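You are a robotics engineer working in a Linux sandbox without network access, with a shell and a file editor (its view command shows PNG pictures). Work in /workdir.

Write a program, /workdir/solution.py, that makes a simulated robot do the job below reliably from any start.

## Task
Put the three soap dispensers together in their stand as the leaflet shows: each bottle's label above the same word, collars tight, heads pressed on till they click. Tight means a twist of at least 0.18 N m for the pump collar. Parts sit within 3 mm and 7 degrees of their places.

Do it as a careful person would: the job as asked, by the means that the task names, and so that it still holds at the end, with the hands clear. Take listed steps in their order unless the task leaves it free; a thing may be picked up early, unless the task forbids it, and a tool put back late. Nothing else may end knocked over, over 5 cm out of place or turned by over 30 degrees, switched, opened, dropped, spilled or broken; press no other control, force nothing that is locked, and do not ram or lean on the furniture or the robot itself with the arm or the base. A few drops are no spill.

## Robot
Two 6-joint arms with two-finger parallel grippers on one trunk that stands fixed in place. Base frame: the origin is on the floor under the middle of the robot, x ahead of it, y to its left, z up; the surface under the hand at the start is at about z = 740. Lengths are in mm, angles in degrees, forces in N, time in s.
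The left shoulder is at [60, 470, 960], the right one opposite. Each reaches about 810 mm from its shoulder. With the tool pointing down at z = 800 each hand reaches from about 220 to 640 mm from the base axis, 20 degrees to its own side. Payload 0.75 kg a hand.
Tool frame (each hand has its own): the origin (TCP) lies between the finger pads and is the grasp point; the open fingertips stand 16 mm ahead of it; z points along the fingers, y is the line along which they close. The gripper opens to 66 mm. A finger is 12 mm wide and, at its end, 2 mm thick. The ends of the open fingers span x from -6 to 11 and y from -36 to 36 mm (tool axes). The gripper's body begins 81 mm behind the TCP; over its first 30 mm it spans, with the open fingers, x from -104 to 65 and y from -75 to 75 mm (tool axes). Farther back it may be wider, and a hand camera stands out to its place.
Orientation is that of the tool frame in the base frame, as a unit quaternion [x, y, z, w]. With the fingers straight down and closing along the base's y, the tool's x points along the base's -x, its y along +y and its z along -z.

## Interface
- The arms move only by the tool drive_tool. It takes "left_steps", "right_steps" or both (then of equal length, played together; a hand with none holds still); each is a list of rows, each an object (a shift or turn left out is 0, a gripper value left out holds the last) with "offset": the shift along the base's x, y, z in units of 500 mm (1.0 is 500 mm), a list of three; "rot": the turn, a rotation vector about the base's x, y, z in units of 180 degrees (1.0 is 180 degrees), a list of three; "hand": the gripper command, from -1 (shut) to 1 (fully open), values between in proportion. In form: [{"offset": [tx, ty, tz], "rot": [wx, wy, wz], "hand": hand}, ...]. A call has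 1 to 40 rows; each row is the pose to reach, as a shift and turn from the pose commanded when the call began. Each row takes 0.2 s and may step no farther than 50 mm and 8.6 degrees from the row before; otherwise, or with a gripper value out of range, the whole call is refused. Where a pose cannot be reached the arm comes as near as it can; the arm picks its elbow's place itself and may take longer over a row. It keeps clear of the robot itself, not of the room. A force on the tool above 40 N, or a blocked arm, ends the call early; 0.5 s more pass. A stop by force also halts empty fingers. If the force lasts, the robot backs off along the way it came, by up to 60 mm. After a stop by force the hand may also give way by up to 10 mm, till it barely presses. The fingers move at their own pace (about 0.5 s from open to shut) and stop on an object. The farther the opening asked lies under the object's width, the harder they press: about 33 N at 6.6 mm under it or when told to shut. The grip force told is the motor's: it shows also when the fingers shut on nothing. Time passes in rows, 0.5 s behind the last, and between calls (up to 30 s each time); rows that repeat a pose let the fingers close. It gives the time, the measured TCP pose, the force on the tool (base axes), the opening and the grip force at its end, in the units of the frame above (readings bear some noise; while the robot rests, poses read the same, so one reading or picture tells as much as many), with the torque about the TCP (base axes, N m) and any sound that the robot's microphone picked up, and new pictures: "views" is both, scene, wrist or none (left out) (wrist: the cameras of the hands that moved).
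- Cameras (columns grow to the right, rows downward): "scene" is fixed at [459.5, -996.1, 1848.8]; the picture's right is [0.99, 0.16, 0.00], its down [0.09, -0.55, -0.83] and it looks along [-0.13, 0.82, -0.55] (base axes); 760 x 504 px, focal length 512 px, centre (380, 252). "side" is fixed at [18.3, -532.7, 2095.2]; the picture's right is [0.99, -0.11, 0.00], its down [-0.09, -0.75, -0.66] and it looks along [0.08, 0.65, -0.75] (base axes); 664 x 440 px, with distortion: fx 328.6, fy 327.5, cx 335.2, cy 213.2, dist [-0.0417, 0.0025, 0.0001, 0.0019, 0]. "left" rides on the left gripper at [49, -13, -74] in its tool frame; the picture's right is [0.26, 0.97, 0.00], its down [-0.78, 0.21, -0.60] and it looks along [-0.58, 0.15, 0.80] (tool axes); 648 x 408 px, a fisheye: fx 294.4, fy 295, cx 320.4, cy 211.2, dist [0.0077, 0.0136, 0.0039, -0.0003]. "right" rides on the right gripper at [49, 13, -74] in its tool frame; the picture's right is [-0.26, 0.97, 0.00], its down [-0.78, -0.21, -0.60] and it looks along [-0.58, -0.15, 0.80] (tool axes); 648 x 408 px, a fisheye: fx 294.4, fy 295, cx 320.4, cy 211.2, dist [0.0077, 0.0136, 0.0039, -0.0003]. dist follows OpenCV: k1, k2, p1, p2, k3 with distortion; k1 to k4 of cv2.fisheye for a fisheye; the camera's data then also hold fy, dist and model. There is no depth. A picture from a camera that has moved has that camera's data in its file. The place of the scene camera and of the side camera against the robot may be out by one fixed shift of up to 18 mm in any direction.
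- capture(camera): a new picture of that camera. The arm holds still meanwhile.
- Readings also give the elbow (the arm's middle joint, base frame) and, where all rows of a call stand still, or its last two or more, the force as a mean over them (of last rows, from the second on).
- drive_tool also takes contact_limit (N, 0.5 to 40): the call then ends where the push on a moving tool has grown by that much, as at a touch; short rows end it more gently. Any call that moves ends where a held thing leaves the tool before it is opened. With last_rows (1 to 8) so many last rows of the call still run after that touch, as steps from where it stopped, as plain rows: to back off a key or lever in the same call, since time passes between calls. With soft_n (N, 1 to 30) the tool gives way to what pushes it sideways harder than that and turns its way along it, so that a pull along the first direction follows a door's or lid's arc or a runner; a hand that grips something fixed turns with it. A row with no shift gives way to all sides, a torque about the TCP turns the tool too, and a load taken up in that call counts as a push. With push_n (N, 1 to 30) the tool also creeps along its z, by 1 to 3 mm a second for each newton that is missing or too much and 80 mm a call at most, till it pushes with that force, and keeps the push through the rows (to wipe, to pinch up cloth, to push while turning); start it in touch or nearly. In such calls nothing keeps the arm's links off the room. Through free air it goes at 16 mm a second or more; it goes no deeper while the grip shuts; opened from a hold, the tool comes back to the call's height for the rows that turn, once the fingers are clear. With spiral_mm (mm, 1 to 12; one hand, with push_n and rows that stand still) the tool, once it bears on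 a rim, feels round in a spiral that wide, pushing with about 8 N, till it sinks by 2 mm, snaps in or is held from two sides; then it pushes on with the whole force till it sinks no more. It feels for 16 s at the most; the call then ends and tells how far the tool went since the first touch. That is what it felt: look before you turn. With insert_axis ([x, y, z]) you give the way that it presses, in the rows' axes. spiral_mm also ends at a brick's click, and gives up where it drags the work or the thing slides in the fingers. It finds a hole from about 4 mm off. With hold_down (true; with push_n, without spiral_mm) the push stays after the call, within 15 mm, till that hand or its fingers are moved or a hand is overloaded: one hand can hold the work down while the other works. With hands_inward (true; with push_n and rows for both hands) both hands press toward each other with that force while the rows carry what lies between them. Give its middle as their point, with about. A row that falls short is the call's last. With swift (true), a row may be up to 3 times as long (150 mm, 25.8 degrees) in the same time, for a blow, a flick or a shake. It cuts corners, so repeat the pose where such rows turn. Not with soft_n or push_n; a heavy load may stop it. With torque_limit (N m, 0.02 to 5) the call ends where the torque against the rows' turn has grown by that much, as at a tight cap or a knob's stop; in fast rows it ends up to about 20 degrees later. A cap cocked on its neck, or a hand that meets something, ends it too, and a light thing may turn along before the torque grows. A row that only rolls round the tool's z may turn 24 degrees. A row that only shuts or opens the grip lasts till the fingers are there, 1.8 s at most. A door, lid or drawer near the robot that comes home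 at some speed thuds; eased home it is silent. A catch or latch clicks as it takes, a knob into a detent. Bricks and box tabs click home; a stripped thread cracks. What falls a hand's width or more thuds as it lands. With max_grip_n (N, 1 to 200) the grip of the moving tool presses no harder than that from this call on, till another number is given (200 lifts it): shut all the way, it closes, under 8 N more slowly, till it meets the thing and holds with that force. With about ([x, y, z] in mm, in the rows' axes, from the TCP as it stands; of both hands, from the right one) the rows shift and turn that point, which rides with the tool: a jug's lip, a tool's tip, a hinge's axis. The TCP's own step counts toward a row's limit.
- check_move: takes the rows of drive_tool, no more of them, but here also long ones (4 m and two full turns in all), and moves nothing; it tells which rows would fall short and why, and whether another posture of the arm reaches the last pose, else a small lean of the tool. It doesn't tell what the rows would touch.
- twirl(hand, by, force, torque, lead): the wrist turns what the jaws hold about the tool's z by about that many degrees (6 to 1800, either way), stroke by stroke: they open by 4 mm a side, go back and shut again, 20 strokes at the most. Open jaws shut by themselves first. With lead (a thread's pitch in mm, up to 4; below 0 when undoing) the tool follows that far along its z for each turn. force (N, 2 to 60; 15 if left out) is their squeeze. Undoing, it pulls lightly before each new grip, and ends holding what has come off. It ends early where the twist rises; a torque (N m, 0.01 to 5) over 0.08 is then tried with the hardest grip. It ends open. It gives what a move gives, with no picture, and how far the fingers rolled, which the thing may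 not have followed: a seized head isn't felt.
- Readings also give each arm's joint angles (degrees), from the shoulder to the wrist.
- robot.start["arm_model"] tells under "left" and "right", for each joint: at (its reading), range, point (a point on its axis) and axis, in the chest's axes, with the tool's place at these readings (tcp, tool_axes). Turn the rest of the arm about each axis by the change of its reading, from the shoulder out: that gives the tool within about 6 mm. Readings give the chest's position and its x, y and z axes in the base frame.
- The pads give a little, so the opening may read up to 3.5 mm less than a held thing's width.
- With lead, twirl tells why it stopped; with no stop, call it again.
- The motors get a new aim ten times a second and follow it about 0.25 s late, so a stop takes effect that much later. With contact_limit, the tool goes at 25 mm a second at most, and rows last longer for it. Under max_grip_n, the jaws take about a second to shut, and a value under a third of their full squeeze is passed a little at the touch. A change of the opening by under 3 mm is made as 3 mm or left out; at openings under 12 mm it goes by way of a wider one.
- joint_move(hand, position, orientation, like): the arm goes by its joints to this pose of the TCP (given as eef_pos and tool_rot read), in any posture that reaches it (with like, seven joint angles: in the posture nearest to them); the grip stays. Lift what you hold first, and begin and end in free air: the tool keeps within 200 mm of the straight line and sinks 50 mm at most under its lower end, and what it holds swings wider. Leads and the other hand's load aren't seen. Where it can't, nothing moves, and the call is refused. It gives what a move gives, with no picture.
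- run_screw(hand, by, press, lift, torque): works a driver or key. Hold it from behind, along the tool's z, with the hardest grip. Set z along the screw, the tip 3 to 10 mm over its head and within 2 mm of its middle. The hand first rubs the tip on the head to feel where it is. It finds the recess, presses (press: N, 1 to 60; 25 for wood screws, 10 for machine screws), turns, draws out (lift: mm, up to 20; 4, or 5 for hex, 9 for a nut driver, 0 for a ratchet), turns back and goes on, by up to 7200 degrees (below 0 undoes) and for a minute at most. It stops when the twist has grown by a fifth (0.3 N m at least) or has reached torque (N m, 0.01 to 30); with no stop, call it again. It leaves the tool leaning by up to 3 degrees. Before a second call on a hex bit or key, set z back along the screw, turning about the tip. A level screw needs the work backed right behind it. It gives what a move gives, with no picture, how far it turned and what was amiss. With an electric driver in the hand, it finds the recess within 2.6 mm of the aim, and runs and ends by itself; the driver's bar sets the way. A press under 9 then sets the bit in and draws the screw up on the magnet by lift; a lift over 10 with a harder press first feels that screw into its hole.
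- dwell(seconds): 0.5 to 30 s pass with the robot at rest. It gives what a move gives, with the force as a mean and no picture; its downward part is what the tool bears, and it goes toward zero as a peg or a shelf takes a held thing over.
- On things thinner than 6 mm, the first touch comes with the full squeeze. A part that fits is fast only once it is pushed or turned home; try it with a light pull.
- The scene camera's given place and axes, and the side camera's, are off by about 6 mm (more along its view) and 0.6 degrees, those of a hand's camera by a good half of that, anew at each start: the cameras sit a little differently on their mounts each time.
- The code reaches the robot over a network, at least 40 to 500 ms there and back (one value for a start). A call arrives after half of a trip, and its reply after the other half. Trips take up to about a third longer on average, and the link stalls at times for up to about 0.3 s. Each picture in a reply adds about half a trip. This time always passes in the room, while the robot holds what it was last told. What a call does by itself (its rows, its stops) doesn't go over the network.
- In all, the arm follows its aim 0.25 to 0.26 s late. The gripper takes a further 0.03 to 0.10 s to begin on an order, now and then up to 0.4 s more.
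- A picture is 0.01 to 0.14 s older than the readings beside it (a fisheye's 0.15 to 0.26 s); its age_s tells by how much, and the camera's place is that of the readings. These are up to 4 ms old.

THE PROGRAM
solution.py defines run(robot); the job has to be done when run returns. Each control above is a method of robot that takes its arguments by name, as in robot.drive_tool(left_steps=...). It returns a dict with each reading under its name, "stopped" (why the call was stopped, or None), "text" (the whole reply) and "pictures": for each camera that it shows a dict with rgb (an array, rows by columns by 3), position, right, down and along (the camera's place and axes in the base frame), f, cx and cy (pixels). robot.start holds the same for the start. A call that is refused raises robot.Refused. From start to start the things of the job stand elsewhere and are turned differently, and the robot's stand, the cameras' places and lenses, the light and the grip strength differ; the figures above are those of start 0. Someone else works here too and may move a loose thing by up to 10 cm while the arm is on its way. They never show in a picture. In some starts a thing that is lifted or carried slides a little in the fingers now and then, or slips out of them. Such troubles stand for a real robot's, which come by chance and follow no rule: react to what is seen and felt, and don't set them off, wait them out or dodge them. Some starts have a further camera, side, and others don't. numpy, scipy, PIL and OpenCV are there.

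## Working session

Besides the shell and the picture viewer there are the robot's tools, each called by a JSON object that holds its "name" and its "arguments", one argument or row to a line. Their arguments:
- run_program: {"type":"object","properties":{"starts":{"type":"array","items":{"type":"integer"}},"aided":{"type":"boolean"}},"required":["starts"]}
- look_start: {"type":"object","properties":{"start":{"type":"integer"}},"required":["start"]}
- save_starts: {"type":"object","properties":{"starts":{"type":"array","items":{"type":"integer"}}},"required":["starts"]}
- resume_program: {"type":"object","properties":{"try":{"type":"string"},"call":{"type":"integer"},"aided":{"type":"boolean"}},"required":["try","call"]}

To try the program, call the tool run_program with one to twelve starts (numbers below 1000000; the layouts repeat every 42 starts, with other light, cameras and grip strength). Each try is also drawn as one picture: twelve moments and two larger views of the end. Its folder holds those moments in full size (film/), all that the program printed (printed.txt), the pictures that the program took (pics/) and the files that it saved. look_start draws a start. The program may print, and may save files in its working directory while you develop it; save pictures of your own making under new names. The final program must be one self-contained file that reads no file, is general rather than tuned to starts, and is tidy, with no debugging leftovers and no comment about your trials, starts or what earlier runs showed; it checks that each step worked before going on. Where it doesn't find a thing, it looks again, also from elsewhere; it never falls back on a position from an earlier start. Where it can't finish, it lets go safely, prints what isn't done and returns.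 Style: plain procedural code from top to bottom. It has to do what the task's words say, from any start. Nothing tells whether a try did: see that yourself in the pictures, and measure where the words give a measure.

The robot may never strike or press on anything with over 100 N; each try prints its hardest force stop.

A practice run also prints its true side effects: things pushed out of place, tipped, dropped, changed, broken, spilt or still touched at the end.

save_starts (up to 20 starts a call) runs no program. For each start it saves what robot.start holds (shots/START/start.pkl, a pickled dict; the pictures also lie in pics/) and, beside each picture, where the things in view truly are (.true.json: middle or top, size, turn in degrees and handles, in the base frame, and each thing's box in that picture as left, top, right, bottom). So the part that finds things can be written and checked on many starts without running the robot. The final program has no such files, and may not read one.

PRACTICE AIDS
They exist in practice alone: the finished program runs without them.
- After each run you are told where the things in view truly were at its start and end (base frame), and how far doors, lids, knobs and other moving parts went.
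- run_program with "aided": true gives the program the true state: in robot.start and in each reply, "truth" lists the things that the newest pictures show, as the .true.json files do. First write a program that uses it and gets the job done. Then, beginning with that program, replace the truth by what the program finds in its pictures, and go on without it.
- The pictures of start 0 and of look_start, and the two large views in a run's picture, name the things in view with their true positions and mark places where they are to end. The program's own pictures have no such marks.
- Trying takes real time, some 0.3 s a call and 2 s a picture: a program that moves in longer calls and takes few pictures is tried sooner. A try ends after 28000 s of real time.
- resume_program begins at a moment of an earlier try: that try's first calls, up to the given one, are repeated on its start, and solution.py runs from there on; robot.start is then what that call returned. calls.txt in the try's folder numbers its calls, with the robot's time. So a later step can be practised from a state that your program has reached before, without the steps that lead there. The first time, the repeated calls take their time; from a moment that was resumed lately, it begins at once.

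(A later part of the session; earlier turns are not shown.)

```bash
cd /workdir; cat src/j_stand.py src/k_run.py src/h_search.py
```

```text
# ---------------------------------------------------------------- sliding the stand to where both arms reach it

STAND_CONTACT = np.array([3., 0., 9.])


def stand_in_reach(stand):
    pockets = on_thing(stand, [[0, k * PITCH, 0] for k in (-1, 0, 1)])
    left, right = (norm((pockets - shoulder(hand))[:, :2]) for hand in HANDS)
    return right.max() < 622 and np.minimum(left, right).max() < 552


def stand_ways(stand):
    """Rows of poses for the stand: a turn on the spot if it lies crosswise, else ways to the board's front."""
    board, shares = S['board'], np.linspace(0, 1, 9)
    turn = (heading(board['R'][:, 0]) - heading(stand['R'][:, 0]) + 90) % 180 - 90
    if abs(turn) > 35:
        pivot = stand['p'] + 56 * stand['R'][:, 1] * np.sign(stand['R'][0, 1])
        return [[dict(stand, R=rot_z(s * angle) @ stand['R'], p=pivot + rot_z(s * angle) @ (stand['p'] - pivot))
                 for s in shares] for angle in (turn, turn - 180 * np.sign(turn))]
    goal = np.array([0, -48, stand['p'][2]])
    goal[0] = max(300, (46 - 175 - in_thing(board, goal)[0]) / board['R'][0, 0])
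    return [[dict(stand, R=rot_z(min(1, 1.5 * s) * turn) @ stand['R'],
                  p=stand['p'] + (goal - stand['p']) * np.clip([s + lag * np.sin(np.pi * s), s - lag * np.sin(np.pi * s), 0], 0, 1))
             for s in shares] for lag in (0, .15, .3, -.15)]


def in_the_way(way):
    """The loose things that the stand would touch or, where it ends, crowd."""
    def is_near(thing):
        gaps = [distance(ghost['shape'], in_thing(ghost, on_thing(thing, thing['skin'])) * [1, 1, 0]).min() for ghost in way]
        moving = [gap for gap, ghost in zip(gaps, way) if gap < gaps[0] - 3]
        return min(moving + [99]) < (40 if thing['kind'] == 'bottle' else 18) or gaps[-1] < 40 * stand_in_reach(way[-1])
    return [thing for thing in S['things'] if thing['kind'] not in ('stand', 'rack', 'pump') and is_near(thing)]


def way_cost(way):
    rack = of_kind('rack')[0]
    gaps = [distance(rack['shape'], in_thing(rack, on_thing(ghost, ghost['skin'] * [1, 1, .1]))).min() for ghost in way]
    overhang = [-inside_board(on_thing(ghost, ghost['skin'])).min() for ghost in way]
    return len(in_the_way(way)) + max(0, min(gaps[0], 20) - min(gaps)) + max(0, max(overhang) - max(overhang[0], 5)) / 8


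def plan_pull(way):
    """The hand and the grip, on a wall between the pockets or for a turn on the near end, that go farthest."""
    stand, best = way[0], {'cost': 0}
    turning = norm(way[-1]['R'] - stand['R']).max() > .6
    walls = [(-125.5 * np.sign(stand['R'][0, 1]), 19, 34)] if turning else [(45, 38.3, 52), (-45, 38.3, 52)]
    others = [thing for thing in S['things'] if thing['kind'] != 'stand']
    for hand, (at, width, gap), yaw, tilt in itertools.product(HANDS, walls, (0, 180), (0, 12, -12, 24, -24, 35)):
        grip, contact, costs = tool_frame(yaw, tilt), np.array([0, at, 25]), []
        for ghost in way:
            cost = pose_cost(hand, on_thing(ghost, contact), ghost['R'] @ grip, STAND_CONTACT, gap, others, 45 * UP)
            if cost == np.inf:
                break
            costs.append(cost + abs(tilt))
            if max(costs) - 60 * (len(costs) - 1) < best['cost']:
                best = {'cost': max(costs) - 60 * (len(costs) - 1), 'hand': hand, 'grip': grip, 'contact': contact,
                        'width': width, 'gap': gap, 'count': len(costs)}
    if 'hand' not in best:
        raise Trouble('no arm can pull the stand')
    return best


def haul(hand, p, R, force):
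    """Go straight to a pose with the joints led by as much as they give under a force."""
    path = line_path(hand, p, R, STAND_CONTACT, 14)
    if not path:
        raise Trouble('the %s arm has no straight way there' % hand)
    aims = []
    for q in [S['q'][hand], *path]:
        sag, friction = sag_and_friction(hand, q)
        torque = force @ np.degrees(jacobian(hand, q, forward(hand, q)[0])[:3]) / 1000
        aims.append(q + sag + friction * np.sign(path[-1] - S['q'][hand]) + GIVE * torque)
    aims = [aim + (S['aim'][hand] - aims[0]) * max(0, 1 - row / 3) for row, aim in enumerate(aims)]
    return play({hand: aims[1:] + aims[-1:]}, [None] * len(aims))


def pull(way):
    stand, plan = of_kind('stand')[0], plan_pull(way)
    hand, grip, contact = plan['hand'], plan['grip'], plan['contact']
    others = standing_things([stand])
    travel(hand, joints_for(hand, on_thing(stand, contact) + 45 * UP, stand['R'] @ grip, STAND_CONTACT), gap=66, views='wrist')
    seen = fit(stand, [S['view'][hand]], [2, 2, 1, 0, 0, .7], others)
    if seen['score'] < FAINT['stand']:
        lose(stand, 'is no longer where it was')
    stand.update(seen)
    unhindered(slide(hand, on_thing(stand, contact), stand['R'] @ grip, STAND_CONTACT, 15, gap=plan['gap']))
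    settle(hand, on_thing(stand, contact), stand['R'] @ grip, STAND_CONTACT, 1.5, 2.5, 3)
    hold_still(hand, 0, max_grip_n=200)
    gripping, lag = is_gripping(hand, plan['width']), np.zeros(3)
    keep_hold(stand, *pose(hand))
    for ghost in way[1:plan['count']] if gripping else ():
        p = on_thing(ghost, contact)
        force = 8 * unit((p - place_of(hand, STAND_CONTACT)) * [1, 1, 0]) + np.clip(lag, -6, 6)
        stopped = haul(hand, p, ghost['R'] @ grip, force)['stopped']
        miss = p - place_of(hand, STAND_CONTACT)
        lag += .4 * miss
        if stopped or norm(miss) > 22:
            break
    hold_still(hand, plan['gap'], firm=0)
    follow_tool(stand, *pose(hand))
    stand.update(R=rot_z(heading(stand['R'][:, 0])), p=np.r_[stand['p'][:2], seen['p'][2]])
    back_off(hand, 50)
    views = [S['view'][hand]] + look_round(middle_of(stand), 1, 150)
    stand.update(fit(stand, views, [4, 4, 1, 0, 0, 2.5], others))
    if stand['score'] < FAINT['stand']:
        lose(stand, 'is not where the hand left it')


def bring_stand():
    """Clear the way by one thing, or if it is clear pull the stand along it."""
    way = min(stand_ways(of_kind('stand')[0]), key=way_cost)
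    for thing in sorted(in_the_way(way), key=lambda thing: thing['kind'] != 'bottle'):
        plan = plan_relay(thing, ghosts=way) if thing.get('cleared', 0) < 3 else {'cost': np.inf}
        if plan['cost'] < np.inf:
            thing['cleared'] = thing.get('cleared', 0) + 1
            return relay(thing, plan)
    pull(way)


# ---------------------------------------------------------------- the job

MOST_TROUBLES = 24


def check_stack(pocket):
    """Look closely at a dispenser's top part, or at its empty pocket."""
    stack, stand = S['stacks'][pocket], of_kind('stand')[0]
    if stack:
        inspect(stack[-1], stack, [])
        return
    views = look_round(middle_of(stand), 2, 150)
    stand.update(fit(stand, views, [4, 4, 1, 0, 0, 2.5], standing_things([stand])))
    if stand['score'] < FAINT['stand']:
        lose(stand, 'is no longer where it was')


def next_move():
    """Do the one thing that the job needs next."""
    kind = STEPS[min(len(stack) for stack in S['stacks'])]
    holding = [hand for hand in HANDS if S['held'][hand] is not None]
    slack = [stack for stack in S['stacks'] if len(stack) > 3 and not stack[3]['tight']]
    ready = of_kind('stand') and of_kind('rack') and len(of_kind('bottle')) == 3 and loose_parts(kind)
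    if holding:
        put_back(holding[0])
    elif S['lost'] or not ready or S['surveys'] < 2 and not all_known() and not S['stacks'][0]:
        look_again()
    elif S['doubt']:
        check_stack(S['doubt'].pop())
    elif not any(S['stacks']) and not stand_in_reach(of_kind('stand')[0]):
        bring_stand()
    elif slack:
        tighten(slack[0])
    else:
        install(kind)


def run(robot):
    first_views = prepare(robot)
    for _ in range(130):
        if all(len(stack) == len(STEPS) for stack in S['stacks']) or S['troubles'] > MOST_TROUBLES or S['surveys'] > 6:
            break
        try:
            if first_views:
                views, first_views = first_views, None
                search(views)
            next_move()
        except Trouble as trouble:
            print('Trying again, as %s.' % trouble)
            S['troubles'] += 1
            S['failed'] += [(hand, place_of(hand), pose(hand)[1]) for hand in HANDS]
    for hand in HANDS * 2:
        try:
            if S['held'][hand] is not None:
                put_back(hand)
            if S['held'][OTHER[hand]] is None:
                return_rack()
            park(hand)
        except Trouble as trouble:
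            print('While clearing the hands, %s.' % trouble)
    for pocket, stack in enumerate(S['stacks'], 1):
        undone = list(STEPS[len(stack):]) + ['tightening'] * (len(stack) > 3 and not stack[3]['tight'])
        print('Dispenser %d: %s' % (pocket, 'not done: ' + ', '.join(undone) if undone else 'done'))


# ---------------------------------------------------------------- looking round

# Places, yaws and tilts of the left and the right tool from which their cameras take in the whole table.
SURVEY = [((330, 230, 1000, -10, -5), (330, -160, 1000, 10, -5)), ((320, 430, 1000, 0, -5), (320, 0, 1000, 0, -5)),
          ((340, 620, 1000, 15, 0), (430, -50, 990, 85, 5)), ((520, 660, 990, -60, 0), (480, -150, 990, 5, 10)),
          ((500, 520, 990, 85, -5), (480, -250, 990, 80, 0)), ((500, 420, 990, 0, 0), (470, -350, 990, 20, 0)),
          ((490, 300, 990, 80, 0), (330, -400, 1000, 0, -5)), ((480, 200, 990, -15, 10), (450, -280, 990, -75, 0)),
          ((430, 130, 990, -85, 0), (380, -330, 960, 30, 25)), ((330, 60, 1000, -10, 0), (400, -330, 960, -20, 20))]
# The nearest point, in tool axes, that the hand camera is aimed at, and the way to farther ones.
NEAR_SIGHT, FARTHER = np.array([-33., 0., 50.]), np.array([-.55, 0, .83])
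# Scores of an outline that shows plainly, and of the faintest that is still believed.
PLAIN = {'bottle': .52, 'seal': .55, 'pump': .5, 'collar': .54, 'spring': .42, 'head': .56, 'stand': .5, 'rack': .3}
FAINT = {'bottle': .4, 'seal': .44, 'pump': .36, 'collar': .42, 'spring': .35, 'head': .44, 'stand': .42, 'rack': .2}


def survey():
    """Pictures of the whole table, each time from somewhat different poses."""
    views, turn = [], (0, -20, 20)[S['surveys'] % 3]
    for pair in SURVEY:
        goals = {hand: joints_for(hand, np.array(place[:3]), tool_frame(place[3] + turn, place[4]), np.zeros(3))
                 for hand, place in zip(HANDS, pair)}
        if all(q is not None for q in goals.values()) and swing(goals, gap=66, views='wrist')['whole']:
            views += S['view'].values()
            for hand in HANDS:
                trim_aim(hand, goals[hand])
    S['surveys'] += 1
    return views


def look_round(point, count, far=0, shunned=()):
    """Pictures of a point from ways that differ from each other and from the shunned ones."""
    options, views, shunned, things = [], [], list(shunned), standing_things()
    lowest = 25 if len(of_kind('bottle')) == 3 else 125
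    for hand, more, tilt, yaw in itertools.product(HANDS, (0, 40, 100), (0, -20, 20, 40), range(-180, 180, 30)):
        R, aim = tool_frame(yaw, tilt), NEAR_SIGHT + (far + more) * FARTHER
        q = joints_for(hand, point, R, aim, 4)
        if q is not None:
            options.append((hand, q, more, R @ (S['mount'][hand][0] - aim)))

    def cost(option):
        hand, q, more, sight = option
        likeness = max([unit(sight) @ way for way in shunned] + [.4])
        return more / 100 + abs(q - S['q'][hand]).max() / 300 + 3 * likeness + .3 * is_parked(hand)
    for _ in range(count):
        for hand, q, _, sight in sorted(options, key=cost):
            above, beside = clearance(hand, q, 66, things)
            line = np.linspace(point + unit(sight) * (35 + far / 2), point + sight, 20)
            if above > lowest and beside > 15 and from_things(line, things) > 0:
                travel(hand, q, gap=66, views='wrist')
                views.append(S['view'][hand])
                shunned.append(unit(sight))
                break
    return views


def forget(thing):
    S['things'][:] = [other for other in S['things'] if other is not thing]


def lose(thing, why):
    """Give up what is known of a thing's place, so that it is looked for next."""
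    forget(thing)
    S['lost'].append(middle_of(thing))
    raise Trouble('the %s %s' % (thing['kind'], why))


def square_up(thing):
    """Tell a pose so that the planned grips fit it: upright if nearly so, else with a round thing's y axis level."""
    middle, axis = middle_of(thing), thing['R'][:, 2]
    if thing['kind'] == 'spring':
        axis = axis * np.sign(axis @ (unit(shoulder(nearer_hand(middle)) - middle) + 2 * UP))
    if axis[2] > .99:
        thing['R'] = rot_z(heading(thing['R'][:, 0]))
    elif thing['kind'] not in GRIP_YAWS:
        thing['R'] = rot_z(heading(axis)) @ rot_y(np.degrees(np.arccos(np.clip(axis[2], -1, 1))))
    thing['p'] = middle - thing['R'] @ thing['middle']
    return thing


def add_bottle(spot, colour, views):
    fixed = of_kind('stand') + of_kind('rack')
    bottle = find_pose(['bottle'], spot, views, fixed, [colour], [0])
    if bottle['score'] < PLAIN['bottle']:
        bottle = find_pose(['bottle'], spot, views, fixed, [colour], [0, 20, 45, 90])
    if bottle['score'] > .2:
        bottle.update(colour=colour, checked=bottle['score'] > PLAIN['bottle'] and not is_tilted(bottle))
        read_label(square_up(bottle), views)
        S['things'].append(bottle)


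def is_taken(spot):
    middle = spot * [1, 1, 0] + (ground_under(spot) + 8) * UP
    return from_things(middle[None], S['things']) < 4 or any(norm((middle_of(thing) - spot)[:2]) < 15 for thing in S['things'])


def missing(kinds):
    return [kind for kind in kinds if len(of_kind(kind)) < 3]


def credit(part, scores):
    """How far a part's score lies over one of these; less where the fingers have found nothing before."""
    if 'kind' not in part:
        return -1
    return part['score'] - scores[part['kind']] - .03 * min(3, sum(norm(middle_of(part) - place) < 20 for place in S['empty']))


def add_small_parts(views):
    """First those that plainly stand on the board, then others after a closer look, and faint ones last."""
    things, doubtful, faint = S['things'], [], []
    for height, spot, names, kinds in small_spots(views, things):
        if missing(kinds) and not is_taken(spot):
            part = find_pose(missing(kinds[:2]), spot, views, things, names, [0, 180])
            if credit(part, PLAIN) > 0 and not is_tilted(part) and inside_board(part['p']) > 0:
                things.append(square_up(part))
            else:
                doubtful.append((height + part['merit'], spot, names, kinds))
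    doubtful = sorted([spot for spot in doubtful if missing(spot[3])], key=lambda spot: -spot[0])
    for _, spot, names, kinds in doubtful:
        if missing(kinds) and not is_taken(spot) and len(faint) < 2 + S['surveys']:
            seen = views + look_round(spot + (ground_under(spot) + 8) * UP, 2)
            part = find_pose(missing(kinds), spot, seen, things, names, [0, 180])
            if credit(part, PLAIN) < .05:
                part = find_pose(missing(kinds), spot, seen, things, names, range(0, 181, 30))
            (things if credit(part, PLAIN) > -.02 else faint).append(square_up(part) if 'kind' in part else part)
    for part in sorted(faint, key=lambda part: -credit(part, FAINT)):
        if credit(part, FAINT) > .02 and missing([part['kind']]) and not is_taken(middle_of(part)):
            things.append(part)


def search(views):
    """Add to the known things those that the pictures show."""
    things = S['things']
    for spot, colour in bottle_spots(views, things):
        add_bottle(spot, colour, views)
    for kind, finder in (('stand', find_stand), ('rack', find_rack)):
        things += [] if of_kind(kind) else finder(views, things)
    things += find_racked_pumps(views, things)
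    for bottle in [bottle for bottle in of_kind('bottle') if not bottle['checked']]:
        closer = look_round(middle_of(bottle), 2, 60)
        forget(bottle)
        add_bottle(middle_of(bottle) * [1, 1, 0], bottle['colour'], views + closer)
    for bottle in of_kind('bottle'):
        bottle['checked'] = True
    if missing(SMALL):
        add_small_parts(views)


def all_known():
    return not missing(STEPS) and of_kind('stand') and of_kind('rack')


def look_again():
    """Round the place where something went missing, else over the whole table."""
    if S['lost']:
        search(look_round(S['lost'].pop() * [1, 1, 0] + S['board']['p'][2] * UP, 3, 130))
        return
    for hand in HANDS:
        park(hand)
    search(survey())


def look_for_label(bottle):
    for _ in range(3):
        if not label_known(bottle):
            blank = [bottle['R'] @ rot_z(90 * face)[:, 0] for face in range(4) if bottle['label'][face] < -.1]
            read_label(bottle, look_round(on_thing(bottle, [0, 0, 55]), 1, 70, blank + [UP]))


def prepare(robot):
    """Calibrate the arms and cameras on a first survey, and find the board and the leaflets."""
    S.update(robot=robot, q={}, aim={}, trims={}, mount={}, view={}, wood={}, held=dict.fromkeys(HANDS), snaps=0, surveys=0,
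             troubles=0, things=[], stacks=[[], [], []], lost=[], doubt=[], empty=[], failed=[], rack_home=None)
    for name, size in (('offset', 6), ('shift', 3), ('lean', 3)):
        S[name] = {hand: np.zeros(size) for hand in HANDS}
    take(robot.start)
    for hand in HANDS:
        guess_aim(hand)
    views = list(S['view'].values()) + survey()
    matches = matched_rays(views)
    calibrate(views, matches)
    learn_wood(views)
    find_board(views)
    find_leaflets(views, matches)
    return views
```

```bash
cd /workdir; cat src/g_find.py
```

```text
# ---------------------------------------------------------------- finding things by their colours

# Logarithms of red over green, of blue over green and of brightness, all against the board's wood.
PALETTE = {'wood': (0, 0, -.1), 'table': (-.29, .35, 0), 'grey': (-.11, .2, -.2), 'black': (-.08, .17, -1.2),
           'brown': (.17, -.06, -.85), 'red': (.62, .07, -.9), 'blue': (-.5, .66, -.55), 'green': (-.58, -.3, -.3),
           'orange': (.43, -.6, -.4)}
COLOURS = ('blue', 'green', 'orange')
SMALL = ('seal', 'pump', 'collar', 'spring', 'head')
CELL = 2.5
AREA = np.stack(np.meshgrid(np.arange(170, 760, CELL), np.arange(-680, 860, CELL), [0.], indexing='ij'), -1)[:, :, 0]


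def learn_wood(views):
    """The wood's colour in each hand's camera."""
    middle = box_points((340, 460), (-200, 450), (752, 752), step=8)
    for hand in HANDS:
        seen = [(view, project(view, middle)) for view in views if view['hand'] == hand]
        S['wood'][hand] = np.median(np.vstack([sample(view['rgb'], pixels[None])[0][is_clear(view, pixels)]
                                               for view, pixels in seen]), 0)


def colour_map(view):
    """For each pixel, the nearest colour's place in the palette."""
    if 'colours' not in view:
        soft = cv2.GaussianBlur(view['rgb'].astype(np.float32), (0, 0), .8)
        logs = np.log((soft + 8) / (S['wood'][view['hand']] + 8)) @ [[1, 0, 0], [-1, -1, .2], [0, 1, 0]]
        palette = np.array(list(PALETTE.values())) * [1, 1, .2]
        view['colours'] = (logs @ palette.T - (palette ** 2).sum(1) / 2).argmax(2).astype(np.uint8)
    return view['colours']


def coloured(places, names):
    return np.isin(places, [list(PALETTE).index(name) for name in names])


def paint(image, thing, view, corner=(0, 0)):
    for piece in thing['pieces']:
        pixels = (project(view, on_thing(thing, piece)) - corner) * 4
        cv2.fillConvexPoly(image, cv2.convexHull(pixels.round().astype(np.int32)), 1, shift=2)
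    return image


def open_map(view, known):
    """The colours where neither the fingers nor known things are in the way, and -1 elsewhere."""
    hidden = np.zeros(view['rgb'].shape[:2], np.uint8)
    for thing in known:
        if (on_thing(thing, thing['skin']) - view['eye']).dot(view['axes'][:, 2]).min() > -20:
            paint(hidden, thing, view)
    return np.where(clear_map(view) > cv2.dilate(hidden, np.ones((5, 5))), colour_map(view).astype(np.int8), -1)


def votes(views, points, known=()):
    """For each colour, the share of the pictures that show it at these points; near ones count most."""
    flat = points.reshape(-1, 3).astype(np.float32)
    tally = np.zeros((len(PALETTE) + 1, len(flat)), np.float32)
    for view in views:
        weight = (62500 / np.maximum(((flat - view['eye'].astype(np.float32)) ** 2).sum(1), 62500)) ** 1.5
        near = np.flatnonzero(weight > .08)
        tally[pixel_values(open_map(view, known), project(view, flat[near])), near] += weight[near]
    return dict(zip(PALETTE, (tally[:-1] / (tally[:-1].sum(0) + .15)).reshape(-1, *points.shape[:-1])))


def find_box(merit, half, yaws, level):
    """Place and axes of the rectangle that has the most merit inside it and the least around it."""
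    size, best = max(merit.shape) + 100, (-np.inf,)
    for yaw in yaws:
        to_map = cv2.getRotationMatrix2D((size / 2, size / 2), yaw, 1)
        to_map[:, 2] += (np.array(merit.shape[::-1]) - size) / 2
        turned = cv2.warpAffine(merit.astype(np.float32), to_map, (size, size), flags=cv2.WARP_INVERSE_MAP + 1)
        inner, outer = (cv2.boxFilter(turned, -1, [int(h / CELL + rim) * 2 + 1 for h in half[::-1]], normalize=False)
                        for rim in (0, 4))
        _, most, _, place = cv2.minMaxLoc(2 * inner - outer)
        if most > best[0]:
            best = most, AREA[0, 0] + [*(to_map @ [*place, 1])[::-1] * CELL, level], rot_z(yaw)
    return best[1:]


def best_views(views, point, known=(), count=5):
    """The nearest pictures that show a point."""
    def remoteness(view):
        sight = np.linspace(point, view['eye'], 40)[2:]
        hidden = not is_clear(view, project(view, point)) or from_things(sight, known) < 0
        return norm(view['eye'] - point) + 1000 * hidden
    ranked = sorted((remoteness(view), k) for k, view in enumerate(views))
    return [views[k] for far, k in ranked[:count] if far < 700]


def find_board(views):
    """The board, and the part of the area that the table takes up."""
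    seen = votes(views, AREA + 748 * UP)
    p, R = find_box(seen['wood'] - .5, SHAPES['board']['blocks'][0][1][:2], np.arange(-8, 8.1, .5), 752)
    S['board'] = fit(new_thing('board', p, R), views, [3, 3, 3, 0, 0, .3])
    table = ndimage.binary_opening(seen['table'] > .6, iterations=2) & (inside_board(AREA) > -350)
    corners = cv2.convexHull(np.argwhere(table | (inside_board(AREA) > -20))[:, ::-1].astype(np.int32))
    S['table'] = ndimage.binary_erosion(cv2.fillConvexPoly(np.zeros(table.shape), corners, 1), iterations=2)


def find_leaflets(views, matches):
    """The leaning plane on which most of the features behind the board lie."""
    first, second, rays_a, rays_b = matches
    eyes, axes = np.array([view['eye'] for view in views]), np.array([view['axes'] for view in views])
    a, b = np.einsum('nij,nj->ni', axes[first], rays_a), np.einsum('nij,nj->ni', axes[second], rays_b)
    base, normal = eyes[second] - eyes[first], np.cross(a, b)
    points = eyes[first] + a * ((np.cross(base, b) * normal).sum(1) / (norm(normal) ** 2 + 1e-9))[:, None]
    points = points[(norm(normal) > .15) & (abs((unit(normal) * base).sum(1)) < 2) & (points[:, 2] > 770)]
    back = on_thing(S['board'], [175, 0, -BOARD_THICKNESS])
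    planes = [(back + [offset, 0, 0], rot_z(yaw) @ rot_y(-60) @ UP)
              for offset in range(10, 110, 2) for yaw in np.arange(-6, 6.1, .5)]
    S['leaflets'] = max(planes, key=lambda plane: np.exp(-((points - plane[0]) @ plane[1] / 3) ** 2).sum())
    S['table'] &= from_leaflets(AREA + back[2] * UP) > 3


def over_table(points):
    return pixel_values(S['table'], ((points - AREA[0, 0]) / CELL)[..., 1::-1])


def find_stand(views, known):
    """The stand, with its x axis toward the words, and the colour of each pocket's word."""
    level = S['board']['p'][2]
    seen = votes(views, AREA + (level + 18) * UP, known)
    merit = (seen['grey'] + seen['black'] - .3) * S['table']
    stand = new_thing('stand', *find_box(merit, (40, 135), range(-90, 90, 2), level))
    stand = fit(stand, best_views(views, middle_of(stand), known, 7), [4, 4, 1.5, 0, 0, 1.5], known)
    tags = np.array([box_points((32, 35), (k * PITCH - 15, k * PITCH + 15), (34, 34), step=3) for k in (-1, 0, 1)])
    sides = []
    for turned in (stand, dict(stand, R=stand['R'] @ rot_z(180))):
        seen = votes(views, on_thing(turned, tags), known)
        sides += [dict(turned, colours=order, words=np.mean([seen[name][k].mean() for k, name in enumerate(order)]))
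                  for order in itertools.permutations(COLOURS)]
    stand = max(sides, key=lambda side: side['words'])
    return [stand] if stand['score'] > .35 and stand['words'] > .15 else []


def find_rack(views, known):
    level = S['board']['p'][2]
    merit = (votes(views, AREA + (level + 4) * UP, known)['brown'] - .3) * (inside_board(AREA) > -25)
    rack = new_thing('rack', *find_box(merit, (45, 95), range(-90, 90, 2), level))
    rack = fit(rack, best_views(views, middle_of(rack), known, 7), [5, 4, 1, 0, 0, 2], known)
    return [rack] if rack['score'] > .25 else []


def find_racked_pumps(views, known):
    pumps = []
    for rack in of_kind('rack', known):
        for hole in on_thing(rack, [[0, -55, 86], [0, 0, 86], [0, 55, 86]]):
            if all(norm(pump['p'] - hole) > 20 for pump in of_kind('pump', known)):
                pumps.append(fit(new_thing('pump', hole, np.eye(3)), best_views(views, hole + 15 * UP),
                                 [2.5, 2.5, 1.5, 0, 0, 0], known))
    return [pump for pump in pumps if pump['score'] > .4][:3 - len(of_kind('pump', known))]


def at_rest(thing, spot, R):
    """A copy of a thing, turned so and resting on the ground with its middle over a spot."""
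    thing = dict(thing, R=R, p=spot - R @ thing['middle'])
    skin = on_thing(thing, thing['skin'])
    return dict(thing, p=thing['p'] + (ground_under(skin, -3) - skin[:, 2]).max() * UP)


def overlap(thing, windows):
    """How well a thing's silhouette matches the patches of its colour, from 0 to 1."""
    both, either = 0, 1
    for view, corner, shown, open_ in windows:
        drawn = (paint(np.zeros(shown.shape, np.uint8), thing, view, corner) > 0) & open_
        both, either = both + (drawn & shown).sum(), either + (drawn | shown).sum()
    return both / either


def windows_round(middle, radius, views, known, names):
    """In each picture, the filled patches of some colours about a place. Grey ones count only before the table."""
    windows = []
    for view in views:
        scale = 294 / norm(view['eye'] - middle)
        low, high = (np.maximum(project(view, middle) + side * scale * radius, 0).astype(int) for side in (-1, 1))
        places = open_map(view, known)[low[1]:high[1], low[0]:high[0]]
        if min(places.shape) > 4:
            open_ = places >= 0
            if 'grey' in names:
                rays = to_rays(view, np.indices(places.shape)[::-1].transpose(1, 2, 0) + low) @ view['axes'].T
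                drop = view['eye'][2] - S['board']['p'][2] + BOARD_THICKNESS
                open_ &= over_table(view['eye'] + rays * drop / np.maximum(-rays[..., 2:], .01))
            shown = (coloured(places, names) & open_).astype(np.uint8)
            for way, size in ((cv2.MORPH_CLOSE, 3 * scale), (cv2.MORPH_OPEN, 2 * scale)):
                shown = cv2.morphologyEx(shown, way, np.ones([int(size / 2) * 2 + 3] * 2))
                shown = ndimage.binary_fill_holes(shown).astype(np.uint8)
            windows.append((view, low, (shown > 0) & open_, open_))
    return windows


def match_silhouette(thing, spot, tilt, windows):
    """Resting poses near a spot, leaning by about so much, whose silhouettes match: one for either way round."""
    spins = {'bottle': range(0, 90, 18), 'head': range(0, 360, 24)}.get(thing['kind'], [0])
    lean, random = bool(tilt % 180), np.random.default_rng(0)
    guesses = [at_rest(thing, spot, rot_z(yaw) @ rot_y(tilt) @ rot_z(spin))
               for yaw in range(0, 360 if lean else 1, 20) for spin in spins[::1 + 2 * lean]]
    poses = []
    for _ in range(1 + lean):
        best = max((dict(guess, match=overlap(guess, windows)) for guess in guesses), key=lambda guess: guess['match'])
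        for size in np.geomspace(.3, .03, 110 if lean else 40):
            turn = rot(random.normal(0, 70 * size, 3) * [lean, lean, 1])
            guess = at_rest(thing, middle_of(best) + random.normal(0, size * thing['radius'] / 2, 3), turn @ best['R'])
            guess['match'] = overlap(guess, windows)
            best = max(best, guess, key=lambda pose: pose['match'])
        poses.append(dict(best, spread=[2.5, 2.5, 1.5 + lean, 5 * lean, 5 * lean, 4]))
        axis, middle = best['R'][:, 2], middle_of(best)
        guesses = [at_rest(thing, middle + shift * axis, rot(180 * about) @ best['R'])
                   for shift in np.linspace(-.3, .3, 5) * thing['radius'] for about in (UP, best['R'][:, 0])]
    return poses


def match_edges(thing, spot, tilt, views):
    """The same by outlines, for things whose colour doesn't mark them off. A leaning head rests on its spout."""
    head, lean = thing['kind'] == 'head', bool(tilt % 180)
    slant, turn = (9 if tilt % 90 else 5 * head * lean), 12 * (head or lean)
    poses = [fit(at_rest(thing, spot, rot_z(yaw) @ rot_y(tilt) @ rot_z(spin)), views[:2],
                 [5, 5, 1 + slant / 3, slant, slant, turn], rounds=3)
             for yaw in range(0, 360 if turn else 1, 30 if head else 45) for spin in ((76, -76) if head and lean else [0])]
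    return [dict(pose, match=pose['score'], spread=[2, 2, 1.5, slant / 2, slant / 2, turn / 2.4])
            for pose in sorted(poses, key=lambda pose: -pose['score'])[:2]]


def likeliest(groups):
    poses = sorted(itertools.chain(*groups), key=lambda pose: -pose['match'])
    return [pose for pose in poses[:5] if pose['match'] > max(.2, poses[0]['match'] - .15)]


def darkness(thing, views):
    """The share of black in a thing's silhouette."""
    places = [colour_map(view)[paint(np.zeros_like(clear_map(view)), thing, view) & clear_map(view) > 0] for view in views]
    return coloured(np.concatenate([[0], *places]), ['black']).mean()


def find_pose(kinds, spot, views, known, names, tilts):
    """Of some kinds of thing, leaning by one of the tilts, what best explains the pictures at a spot."""
    big = 'bottle' in kinds
    middle = spot + (ground_under(spot) + (40 if big else 9)) * UP
    views, best = best_views(views, middle, known), {'merit': 0, 'score': 0}
    windows = windows_round(middle, 85 if big else 60 if 'pump' in kinds else 32, views, known, names)
    dark = darkness(at_rest(new_thing('spring', spot, np.eye(3)), spot, np.eye(3)), views)
    for kind in kinds:
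        if not big and (dark < .1 if kind == 'head' else dark > .5):
            continue
        thing, guesses = new_thing(kind, spot, np.eye(3)), []
        leans = [tilt for tilt in tilts if kind != 'spring' or tilt <= 90]
        if kind not in ('collar', 'spring') or len(tilts) < 3:
            guesses += likeliest([match_silhouette(thing, spot, tilt, windows) for tilt in leans])
        if kind in ('collar', 'spring', 'head') and len(tilts) > 2:
            guesses += likeliest([match_edges(thing, spot, tilt, views) for tilt in leans])
        if kind in ('collar', 'spring', 'seal'):
            guesses.append(dict(at_rest(thing, spot, np.eye(3)), spread=[4, 4, 1.5, 0, 0, 0]))
        for guess in guesses:
            guess = fit(guess, views, guess['spread'], known)
            covered = overlap(guess, windows)
            guess['merit'] = guess['score'] + .2 * covered - .04 * (guess['spread'][3] > 0)
            if guess['count'] > 40 and covered > .06 and (big or (darkness(guess, views) > .3) == (kind == 'head')):
                best = max(best, guess, key=lambda pose: pose['merit'])
    return best


def peaks(merit, blur, least, count):
    smooth = cv2.GaussianBlur(merit, (0, 0), blur / CELL)
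    tops = (smooth == ndimage.maximum_filter(smooth, int(4 * blur / CELL) + 1)) & (smooth > least)
    order = np.argsort(-smooth[tops])[:count]
    return AREA[tops][order], smooth[tops][order]


def read_label(bottle, views):
    """Add what pictures show of the four faces, and turn the bottle's x axis to the likeliest label."""
    patch, frame = box_points((25, 25), (-13, 13), (42, 70), step=5), box_points((25, 25), (-13, 13), (14, 26), step=5)
    evidence = np.array(bottle.get('label', np.zeros(4)))
    for face in range(4):
        turned = dict(bottle, R=bottle['R'] @ rot_z(90 * face))
        for view in views:
            facing = unit(view['eye'] - on_thing(turned, [25, 0, 55])) @ turned['R'][:, 0]
            if facing > .15:
                inner, outer = (pixel_values(open_map(view, ()), project(view, on_thing(turned, points)))
                                for points in (patch, frame))
                white = coloured(inner, ('grey', 'table', 'wood')).mean() * coloured(outer, [bottle['colour']]).mean()
                evidence[face] += facing * (white ** 2 - coloured(inner, [bottle['colour']]).mean() ** 2)
    face = evidence.argmax()
    bottle.update(R=bottle['R'] @ rot_z(90 * face), label=np.roll(evidence, -face))


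def label_known(bottle):
    return bottle['label'][0] - bottle['label'][1:].max() > .15


def bottle_spots(views, known):
    """For each missing bottle, where its colour shows most."""
    level = S['board']['p'][2]
    wanted = [colour for colour in COLOURS if all(thing.get('colour') != colour for thing in known)]
    seen = [votes(views, AREA + (level + height) * UP, known) for height in (12, 35, 60) if wanted]
    in_front = from_leaflets(AREA + (level + 60) * UP) > 0
    return [(spot, colour) for colour in wanted
            for spot in peaks(np.mean([layer[colour] ** 3 for layer in seen], 0) * in_front, 15, .1, 1)[0]]


def small_spots(views, known):
    """Where small parts may lie, the plainest first, with their colours and kinds. Long streaks don't count."""
    inside, level, spots = inside_board(AREA), S['board']['p'][2], []
    high, low = (votes(views, AREA + (level + height) * UP, known) for height in (7, -5))
    high['grey'] += high['table'] * (inside > 8)
    high['red'] *= 1.5
    in_view = ndimage.binary_dilation(S['table'], iterations=5) & (S['table'] | (from_leaflets(AREA + (level - 12) * UP) < 6))
    for names, kinds in ((('red',), ['seal']), (('black',), ['head', 'collar']), (('grey', 'black'), ['collar', 'spring', 'pump'])):
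        merit = np.maximum(sum(high[name] for name in names) * (inside > -12), sum(low[name] for name in names) * (inside < 3))
        streaks = np.maximum(ndimage.median_filter(merit, (1, 41)), ndimage.median_filter(merit, (61, 1)))
        merit = (merit ** 2 - streaks ** 2) * in_view
        spots += [(height, spot, names + ('table',) * int('grey' in names and inside_board(spot) > 35), kinds)
                  for spot, height in zip(*peaks(merit, 5.5, .05, 5 * len(kinds)))]
    return sorted(spots, key=lambda spot: -spot[0])
```

```bash
cd /workdir; cat exp/dev.py exp/p1.py exp/r1.py tools/devlog.py; cat /tmp/w2.py; cat tools/mock.py
```

```text
KIND={'seal':'seal','collar':'collar','spring':'spring','head':'head','soap':'pump','bottle':'bottle','stand':'stand','board':'rack'}
def log(*a):
    with open('dev.txt','a') as f: f.write(' '.join(map(str,['%d %.0fs'%(S['robot'].n,S['reply']['clock']),*a]))+'\n')
def extra(o): return [l[:150] for l in o['text'].splitlines() if not l.startswith(('left_','right_','clock','chest','left joints','right joints','stops so far','head pan'))]
def bare(t): return {k:v for k,v in t.items() if k not in('views','on','shape','pieces','skin')}
def truth_of(t):
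    c=[u for u in S['robot'].truth or [] if 'leaflet' not in u['name'] and [v for n,v in KIND.items() if n in u['name']][:1]==[t['kind']]]
    if not c: return None
    u=min(c,key=lambda u:norm(u['centre']-middle_of(t))); return 'T',[int(x) for x in u['centre'][:2]],u['yaw'],u['tilt'] or 0,u['foot_top_z']
def say(t): return '%s%s %s yaw %.0f tilt %.0f'%(t['kind'],t.get('colour','')[:1],t['p'].round(1),heading(t['R'][:,0]),tilt_of(t['R'])) if 'kind' in t else '-'
def scene(tag): S['robot'].note(tag,dict({k:S[k] for k in ('offset','shift','lean','mount','board','leaflets','table','wood')},things=[bare(t) for t in S['things']]))
def traced(name,after=None,before=None):
    f=globals()[name]
    def g(*a,**k):
        if before: before(*a,**k)
        r=f(*a,**k)
        if after: after(r,*a,**k)
        return r
    globals()[name]=g
traced('find_pose',lambda r,kinds,spot,views,known,names,tilts:(log('pose',spot[:2],kinds,len(tilts),say(r),'merit %.2f score %.2f'%(r['merit'],r.get('score',0))),S['robot'].note('pose',(kinds,spot,names,tilts,bare(r),[bare(t) for t in known]))))
traced('look_round',lambda r,p,*a,**k:log('looked',p,[(v['hand'],int(norm(v['eye']-p))) for v in r]))
traced('play',lambda r,aims,gaps,**k:extra(r) and log('  !',extra(r)))
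traced('search',lambda r,v:(log('searched',len(S['things']),'cpu %.0f'%_tm.process_time()),scene('scene')))
traced('find_leaflets',lambda r,*a:(scene('cal'),log('room cpu %.0f'%_tm.process_time())))
def dv(t): return '%s %s s%.2f'%(say(t),truth_of(t),t.get('score',0))
def pl(p): return 'inf' if p['cost']==np.inf else '%s cost %.0f grip %.0f/%.0f'%(p['hand'],p['cost'],heading(-p['grip'][:,0]),tilt_of(-p['grip'])*np.sign(-p['grip'][2,0]+1e-9))
_fit=fit
def fit(t,views,spread,*a,**k):
    import sys
    r=_fit(t,views,spread,*a,**k); who=sys._getframe(1).f_code.co_name
    if who=='<genexpr>': who=sys._getframe(2).f_code.co_name
    if who in('pick','look_at_load','look_at_seat','inspect','set_down','tighten','pull','check_stack'):
        log('   ',who,t['kind'],'d',(r['p']-t['p']).round(1),rotvec(r['R']@t['R'].T).round(1),'s%.2f/%d'%(r['score'],r['count']),truth_of(r) or '')
        S['robot'].note('fit',(who,bare(t),bare(r),[v['hand'] for v in views],spread))
    return r
traced('fit_part',before=lambda t,k,p:log('FIT',dv(t),'pocket',k,pl(p),'cpu %.0f'%_tm.process_time()))
traced('relay',before=lambda t,p:log('RELAY',dv(t),pl(p),'to',p['p'].round(),'lean %.0f'%tilt_of(p['R']),'cpu %.0f'%_tm.process_time()))
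traced('pull',before=lambda w:log('PULL',dv(w[0]),'to',say(w[-1])))
traced('plan_pull',lambda r,w:log('   ',pl(r),r['contact'],r['count']))
traced('haul',lambda r,h,p,R,f:log('    haul',(place_of(h,STAND_CONTACT)-p).round(1),rotvec(pose(h)[1]@R.T).round(1),f.round(),opening(h)))
traced('tighten',before=lambda s:log('TIGHTEN',dv(s[3])))
traced('turn_collar',lambda r,h,c,a,s,**k:log('    turn %.0f'%c['turned'],'twist %.2f'%twist_felt(h),opening(h),(place_of(h,np.array([0,0,16.]))-c['p']).round(1),'STOP' if r else ''))
traced('carry_to',lambda r,h,p,R,level=0.,speed=10,within=0.:log('    carry %.0f'%p[2],(place_of(h,on_thing(S['held'][h]['hold'],level*UP))-p-level*R[:,2]).round(1)))
traced('is_gripping',lambda r,h,w:log('    grip',opening(h),r))
traced('put_back',before=lambda h:log('PUT BACK',h))
traced('look_again',before=lambda:log('LOOK AGAIN',S['lost']))
traced('bear_down',lambda r,h,f,*a,**k:log('    press',f,place_of(h)[2].round(1)))
traced('look_for_label',lambda r,b:log('    label',b['colour'],b['label'].round(2)))
_print=print
def print(*a):
    log('##',*a)
    if a[0].startswith('Disp'): _print(*a)
MOST_TROUBLES=9
_run=run
def run(robot):
    try: _run(Logged(robot))
    finally: scene('end')
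    if S['robot'].truth: final_report()
def final_report():
    st=of_kind('stand')
    if st and any(S['stacks']):
        for k in (-1,1): look_round(on_thing(st[0],[0,45*k,110]),1,130)
        for h in HANDS: park(h)
_trim=trim_aim
def trim_aim(h,goal):
    (p,R),(g,G)=forward(h,S['q'][h]),forward(h,goal); S['robot'].note('trim',(h,p-g,rotvec(G.T@R),S['trims'][h],goal))
    if norm(p-g)>6: log('   trim',h,(p-g).round(1),S['trims'][h])
    _trim(h,goal)
MOST_TROUBLES=7
CAP=820
class Stop(Exception): pass
_nm=next_move
def next_move():
    if S['reply']['clock']>CAP and not any(t is not None for t in S['held'].values()): log('CAP'); S['troubles']=99; return
    _nm()
def virtual(t,k):
    log('VIRTUAL',say(t)); t['virtual']=True
    S['stacks'][k].append(dict(t,p=seat_in(k),tight=True))
_loose=loose_parts
def loose_parts(kind): return [t for t in _loose(kind) if not t.get('virtual')]
_fit_part=fit_part
def fit_part(t,k,p):
    if t['kind']=='bottle': return _fit_part(t,k,p)
    if t['kind']!='pump' and inside_board(t['p'])<8 and not t.get('moved'):
        plan=plan_relay(t); t['moved']=1
        if plan['cost']<np.inf: return relay(t,plan)
    virtual(t,k)
_install=install
def install(kind):
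    for t in loose_parts(kind):
        if kind!='bottle' and not is_tilted(t) and (kind=='pump' or inside_board(t['p'])>8 and t['p'][0]<590):
            return virtual(t,[k for k,s in enumerate(S['stacks']) if len(s)==STEPS.index(kind)][0])
    _install(kind)
def final_report(): pass
import pickle as _pk, time as _tm
np.set_printoptions(precision=2,suppress=True,linewidth=200)
class Logged:
    def __init__(s,robot):
        s.r=robot; s.Refused=robot.Refused; s.start=robot.start; s.f=open('log.pkl','wb'); s.n=0; s.truth=robot.start.get('truth'); s.put('start',{},robot.start); s.last=robot.start
    def put(s,name,kw,o):
        d={k:v for k,v in o.items() if k not in('pictures',)}
        d['pictures']={c:{k:v for k,v in p.items() if k!='rgb'} for c,p in o.get('pictures',{}).items()}
        _pk.dump((s.n,name,kw,d,_tm.time(),_tm.process_time()),s.f); s.f.flush()
    def note(s,tag,data):
        _pk.dump((s.n,'note',tag,data,_tm.time(),_tm.process_time()),s.f); s.f.flush()
    def __getattr__(s,name):
        def f(**kw):
            o=getattr(s.r,name)(**kw); s.n+=1; s.put(name,kw,o)
            if 'truth' in o: s.truth=o['truth']
            s.last=o
            return o
        return f
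exec(open('/workdir/tools/h.py').read())
def culprit(h,q,gap,others):
    elbow,wrist,p,R,_=links(h,q+S['offset'][h]); L=hand_points(gap); P=L@R.T+p
    d={'leaf':from_leaflets(P),'ground':over_ground(P)+.5}
    for t in others:
        d[t['kind']+'%d'%t['p'][1]]=distance(t['shape'],in_thing(t,P))
    k=min(d,key=lambda k:d[k].min()+100*(k=='ground')); return '%s %.1f at %s'%(k,d[k].min(),L[d[k].argmin()].round())
def why2(t):
    others=standing_things([t])
    for lw in (False,True):
      t['lengthwise']=lw; c=on_thing(t,contact_on_thing(t)); out=[]
      for h in HANDS:
        for tilt in TILTS+STEEP_TILTS*is_tilted(t):
            for yaw in LENGTHWISE_YAWS if lw else GRIP_YAWS['head']:
                R=t['R']@tool_frame(yaw,tilt); r=raised(t,c,R); q=joints_for(h,c+r*UP,R,contact_on_tool(t),2); q2=joints_for(h,c+r*UP+45*approach(t,R),R,contact_on_tool(t),2)
                if q is None or q2 is None: continue
                a,b=clearance(h,q,wide_gap(t),others); a2,b2=clearance(h,q2,66,others); k=min(b,b2,8)-r
                out.append((k,'lw%d %s tilt %d yaw %d lean %.0f roll %.0f raised %.1f beside %.1f %.1f q3 %.0f q5 %.0f %s'%(lw,h[0],tilt,yaw,tilt_of(-R),np.degrees(np.arcsin(R[2,1])),r,b,b2,q[2],q[4],culprit(h,q,wide_gap(t),others))))
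      for o in sorted(out)[::-1][:4]: print('   ',o[1])
CASES=((1109,175,(615,-289)),(1120,165,(640,-100)),(1110,174,(640,160)),(1116,167,(655,-125)))
def case(s,n,xy):
    scene_at('/workdir/runs/020_start%d'%s,n); t=min(of_kind('head'),key=lambda t:norm(t['p'][:2]-xy)); S['things']=[u for u in S['things'] if u is t or u['kind'] in('rack','stand','bottle')]
    return t
if __name__=='__main__':
  for c in CASES:
    t=case(*c); m=middle_of(t)
    print(c,'mid',m.round(),'axis',t['R'][:,2].round(2),'spout',t['R'][:,0].round(2),'in board %.0f leaflet %.0f'%(inside_board(m),from_leaflets(m)),'board z',S['board']['p'][2].round(),'reach',[norm((m-shoulder(h))[:2]).round() for h in HANDS],'rack',of_kind('rack')[0]['p'].round(), S['leaflets'][1])
    why2(t)
import sys,os,pickle,copy,time
os.environ['OPENBLAS_NUM_THREADS']='1'
import glob
for _f in sorted(glob.glob('/workdir/src/*.py'))+['/workdir/tools/devlog.py','/workdir/exp/dev.py']: exec(compile(open(_f).read(),_f,'exec'))
W=[]; EV=[]
def sag_and_friction(h,q): return np.zeros(6),np.zeros(6)
GIVE=np.zeros(6)
def keep_view(h,p): S['view'][h]=dict(hand=h,tool=pose(h),eye=place_of(h,S['mount'][h][0]))
def true_of(t,r=14):
    c=[w for w in W if w['kind']==t['kind'] and norm(middle_of(w)-middle_of(t))<r]
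    return min(c,key=lambda w:norm(middle_of(w)-middle_of(t))) if c else None
def fit(t,views,spread,covers=(),rounds=7,axes=None):
    w=true_of(t)
    if w is None: return dict(t,score=.1,count=100)
    R=w['R'] if t['kind'] in('bottle','head','stand') else rot(unit(np.cross(t['R'][:,2],w['R'][:,2]))*np.degrees(np.arccos(np.clip(t['R'][:,2]@w['R'][:,2],-1,1))))@t['R']
    if t['kind']=='spring' and t['R'][:,2]@w['R'][:,2]<0: R=t['R']
    return dict(t,p=middle_of(w)-R@t['middle'],R=R,score=.65,count=100)
def read_label(b,v): b['label']=np.array([1.,0,0,0])
def search(views):
    for w in W:
        if not any(true_of(t) is w for t in S['things']):
            t=dict(w,score=.6,label=np.array([1.,0,0,0])); S['things'].append(square_up(t) if t['kind'] not in('stand','rack') else t)
def prepare(robot):
    S.update(robot=robot, q={}, aim={}, trims=dict.fromkeys(HANDS,0), mount={}, view={}, wood={}, held=dict.fromkeys(HANDS), snaps=0, surveys=1,troubles=0, things=[], stacks=[[], [], []], lost=[], doubt=[], empty=[], failed=[], rack_home=None)
    for name, size in (('offset', 6), ('shift', 3), ('lean', 3)): S[name] = {hand: np.zeros(size) for hand in HANDS}
    S.update({k:SC[k] for k in('board','leaflets','table')}); S['mount']={h:(np.array([49,13.*SIDE[h],-74]),None) for h in HANDS}
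    take(robot.start); S['aim']=dict(S['q']); return [1]
def press_home(h,s): S['snaps']+=1; true_of(dict(S['held'][h],p=place_of(h,S['held'][h]['hold']['p'])))['snap']=1
class M:
    class Refused(Exception): pass
    def __init__(s):
        s.c={'left':(np.array([330,60,1000.]),tool_frame(-10)),'right':(np.array([400,-330,960.]),tool_frame(-20,20))}; s.o=dict(clock=0,pictures={},text='',stopped=None); s.held={}; s.turn=0; s.worst={}
        for h in HANDS: s.o.update({h+'_eef_pos':list(s.c[h][0]),h+'_tool_rot':list(Rotation.from_matrix(s.c[h][1]).as_quat()),h+'_opening':66.})
        s.start=dict(s.o)
    def hit(s,what,v):
        if v<0 and v<s.worst.get(what,0)-1: s.worst[what]=v; log('   COLLISION',what,'%.1f'%v); EV.append('%s %.0f@%d'%(what,v,S['robot'].n))
    def drive_tool(s,views=None,**kw):
        o=dict(s.o,pictures={},stopped=None,text='')
        for h in HANDS:
            rows=kw.get(h+'_steps')
            if not rows: continue
            assert 1<=len(rows)<=40,len(rows); p0,R0=s.c[h]; n=len(rows); o[h+'_wrist_torque']=[0,0,0]
            for r in rows:
                p,R=p0+500*np.array(r['offset']),rot(180*np.array(r['rot']))@R0; a=rotvec(R@s.c[h][1].T)
                assert norm(p-s.c[h][0])<50 and (norm(a)<8.6 or norm(a)<24 and norm(np.cross(a,R[:,2]))<.5),(norm(p-s.c[h][0]),a)
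                s.c[h]=p,R; w=s.held.get(h); q=inverse(h,p,R)
                if np.any(q<JOINT_LOW-7) or np.any(q>JOINT_HIGH+7): s.hit('joint',-np.maximum(JOINT_LOW-q,q-JOINT_HIGH).max())
                if w is not None:
                    follow_tool(w,p,R)
                    if w['kind']=='collar' and w.get('on'):
                        w['tw']=w.get('tw',0)-a[2]; w['p']=w['on']-UP*min(6,w['tw']/120); w['R']=np.eye(3)
                        if w['tw']>728:
                            o[h+'_wrist_torque']=[0,0,(w['tw']-728)*.1]
                            if 'torque_limit' in kw: o['stopped']='torque'; break
                    else:
                        sk=on_thing(w,w['skin']); s.hit('load-ground',over_ground(sk).min()+3); s.hit('load-leaflet',from_leaflets(sk).min()+6)
                        for u in W:
                            if u is not w and not(norm((u['p']-w['p'])[:2])<6 or w['kind']=='pump' and u['kind']=='rack'): s.hit('%s-%s'%(w['kind'],u['kind']),distance(u['shape'],in_thing(u,sk)).min()+1)
                if 'hand' in r:
                    gap=33*(r['hand']+1)
                    if gap==0 and w is None:
                        for u in W: u['lengthwise']=u['kind']=='head' and abs(u['R'][:,0]@R[:,1])>.93
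                        c=[u for u in W if u['kind'] in GRIPS and norm(on_thing(u,contact_on_thing(u))-p-R@contact_on_tool(u))<9 or u['kind']=='stand' and distance(u['shape'],in_thing(u,p+R@STAND_CONTACT))<0]
                        c.sort(key=lambda u:-GRIPS.get(u['kind'],[0])[0])
                        if c: w=s.held[h]=c[0]; keep_hold(w,p,R); gap=width_of(w)-1 if w['kind']!='stand' else 38 if abs(in_thing(w,p)[1])<90 else 19
                    elif gap==0: gap=o[h+'_opening']
                    elif w is not None:
                        del s.held[h]
                        if w['kind']=='stand': pass
                        elif w['p'][2]>S['board']['p'][2]+10 and tilt_of(w['R'])<5:
                            if not w.get('on',np.zeros(1)).any() if 0 else 'on' not in w:
                                w['p']=w['p']-UP*{'bottle':2,'seal':3.2,'pump':2,'collar':1,'spring':3,'head':4.5}[w['kind']]; w['on']=w['p'].copy().view(np.ndarray).tolist()
                        elif tilt_of(w['R'])<45: w.update(at_rest(w,middle_of(w),rot(unit(np.cross(w['R'][:,2],UP))*tilt_of(w['R']))@w['R']))
                        elif w['kind']=='head': w.update(at_rest(w,middle_of(w),rot_z(heading(w['R'][:,2]))@rot_y(81)@rot_z(-76*np.sign(w['R'][2,1])*-1)))
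                        else: w.update(at_rest(w,middle_of(w),rot_z(heading(w['R'][:,2]))@rot_y(90)))
                    o[h+'_opening']=gap
                ab,be=clearance(h,q,o[h+'_opening'],[u for u in W if u is not s.held.get(h)]); s.hit('ground',ab); s.hit('hand',be+1)
            o[h+'_eef_pos']=list(p); o[h+'_tool_rot']=list(Rotation.from_matrix(R).as_quat())
            if views: o['pictures'][h]={}
        o['clock']=s.o['clock']+.2*n+.8; s.o=o; return o
for _e in os.environ.get('EXP','p1').split(): exec(compile(open('/workdir/exp/%s.py'%_e).read(),_e,'exec'))
_print=lambda *a:None
import builtins
for k in sys.argv[1:]:
    SC=pickle.load(open('/tmp/scene%s.pkl'%k,'rb')); W[:]=[dict(new_thing(t['kind'],t['p'],t['R']),**{n:t[n] for n in('colour','colours') if n in t}) for t in SC['things']]; EV.clear()
    os.makedirs('/tmp/mock/%s'%k,exist_ok=True); os.chdir('/tmp/mock/%s'%k); open('dev.txt','w'); t0=time.process_time()
    run(M()); D=open('dev.txt').read()
    builtins.print(k,len(W),[len(s) for s in S['stacks']],'relays',D.count('RELAY'),'pulls',D.count('PULL'),'troubles',S['troubles'],'calls',S['robot'].n,'t %.0f cpu %.0f'%(S['reply']['clock'],time.process_time()-t0),EV,flush=True)
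```

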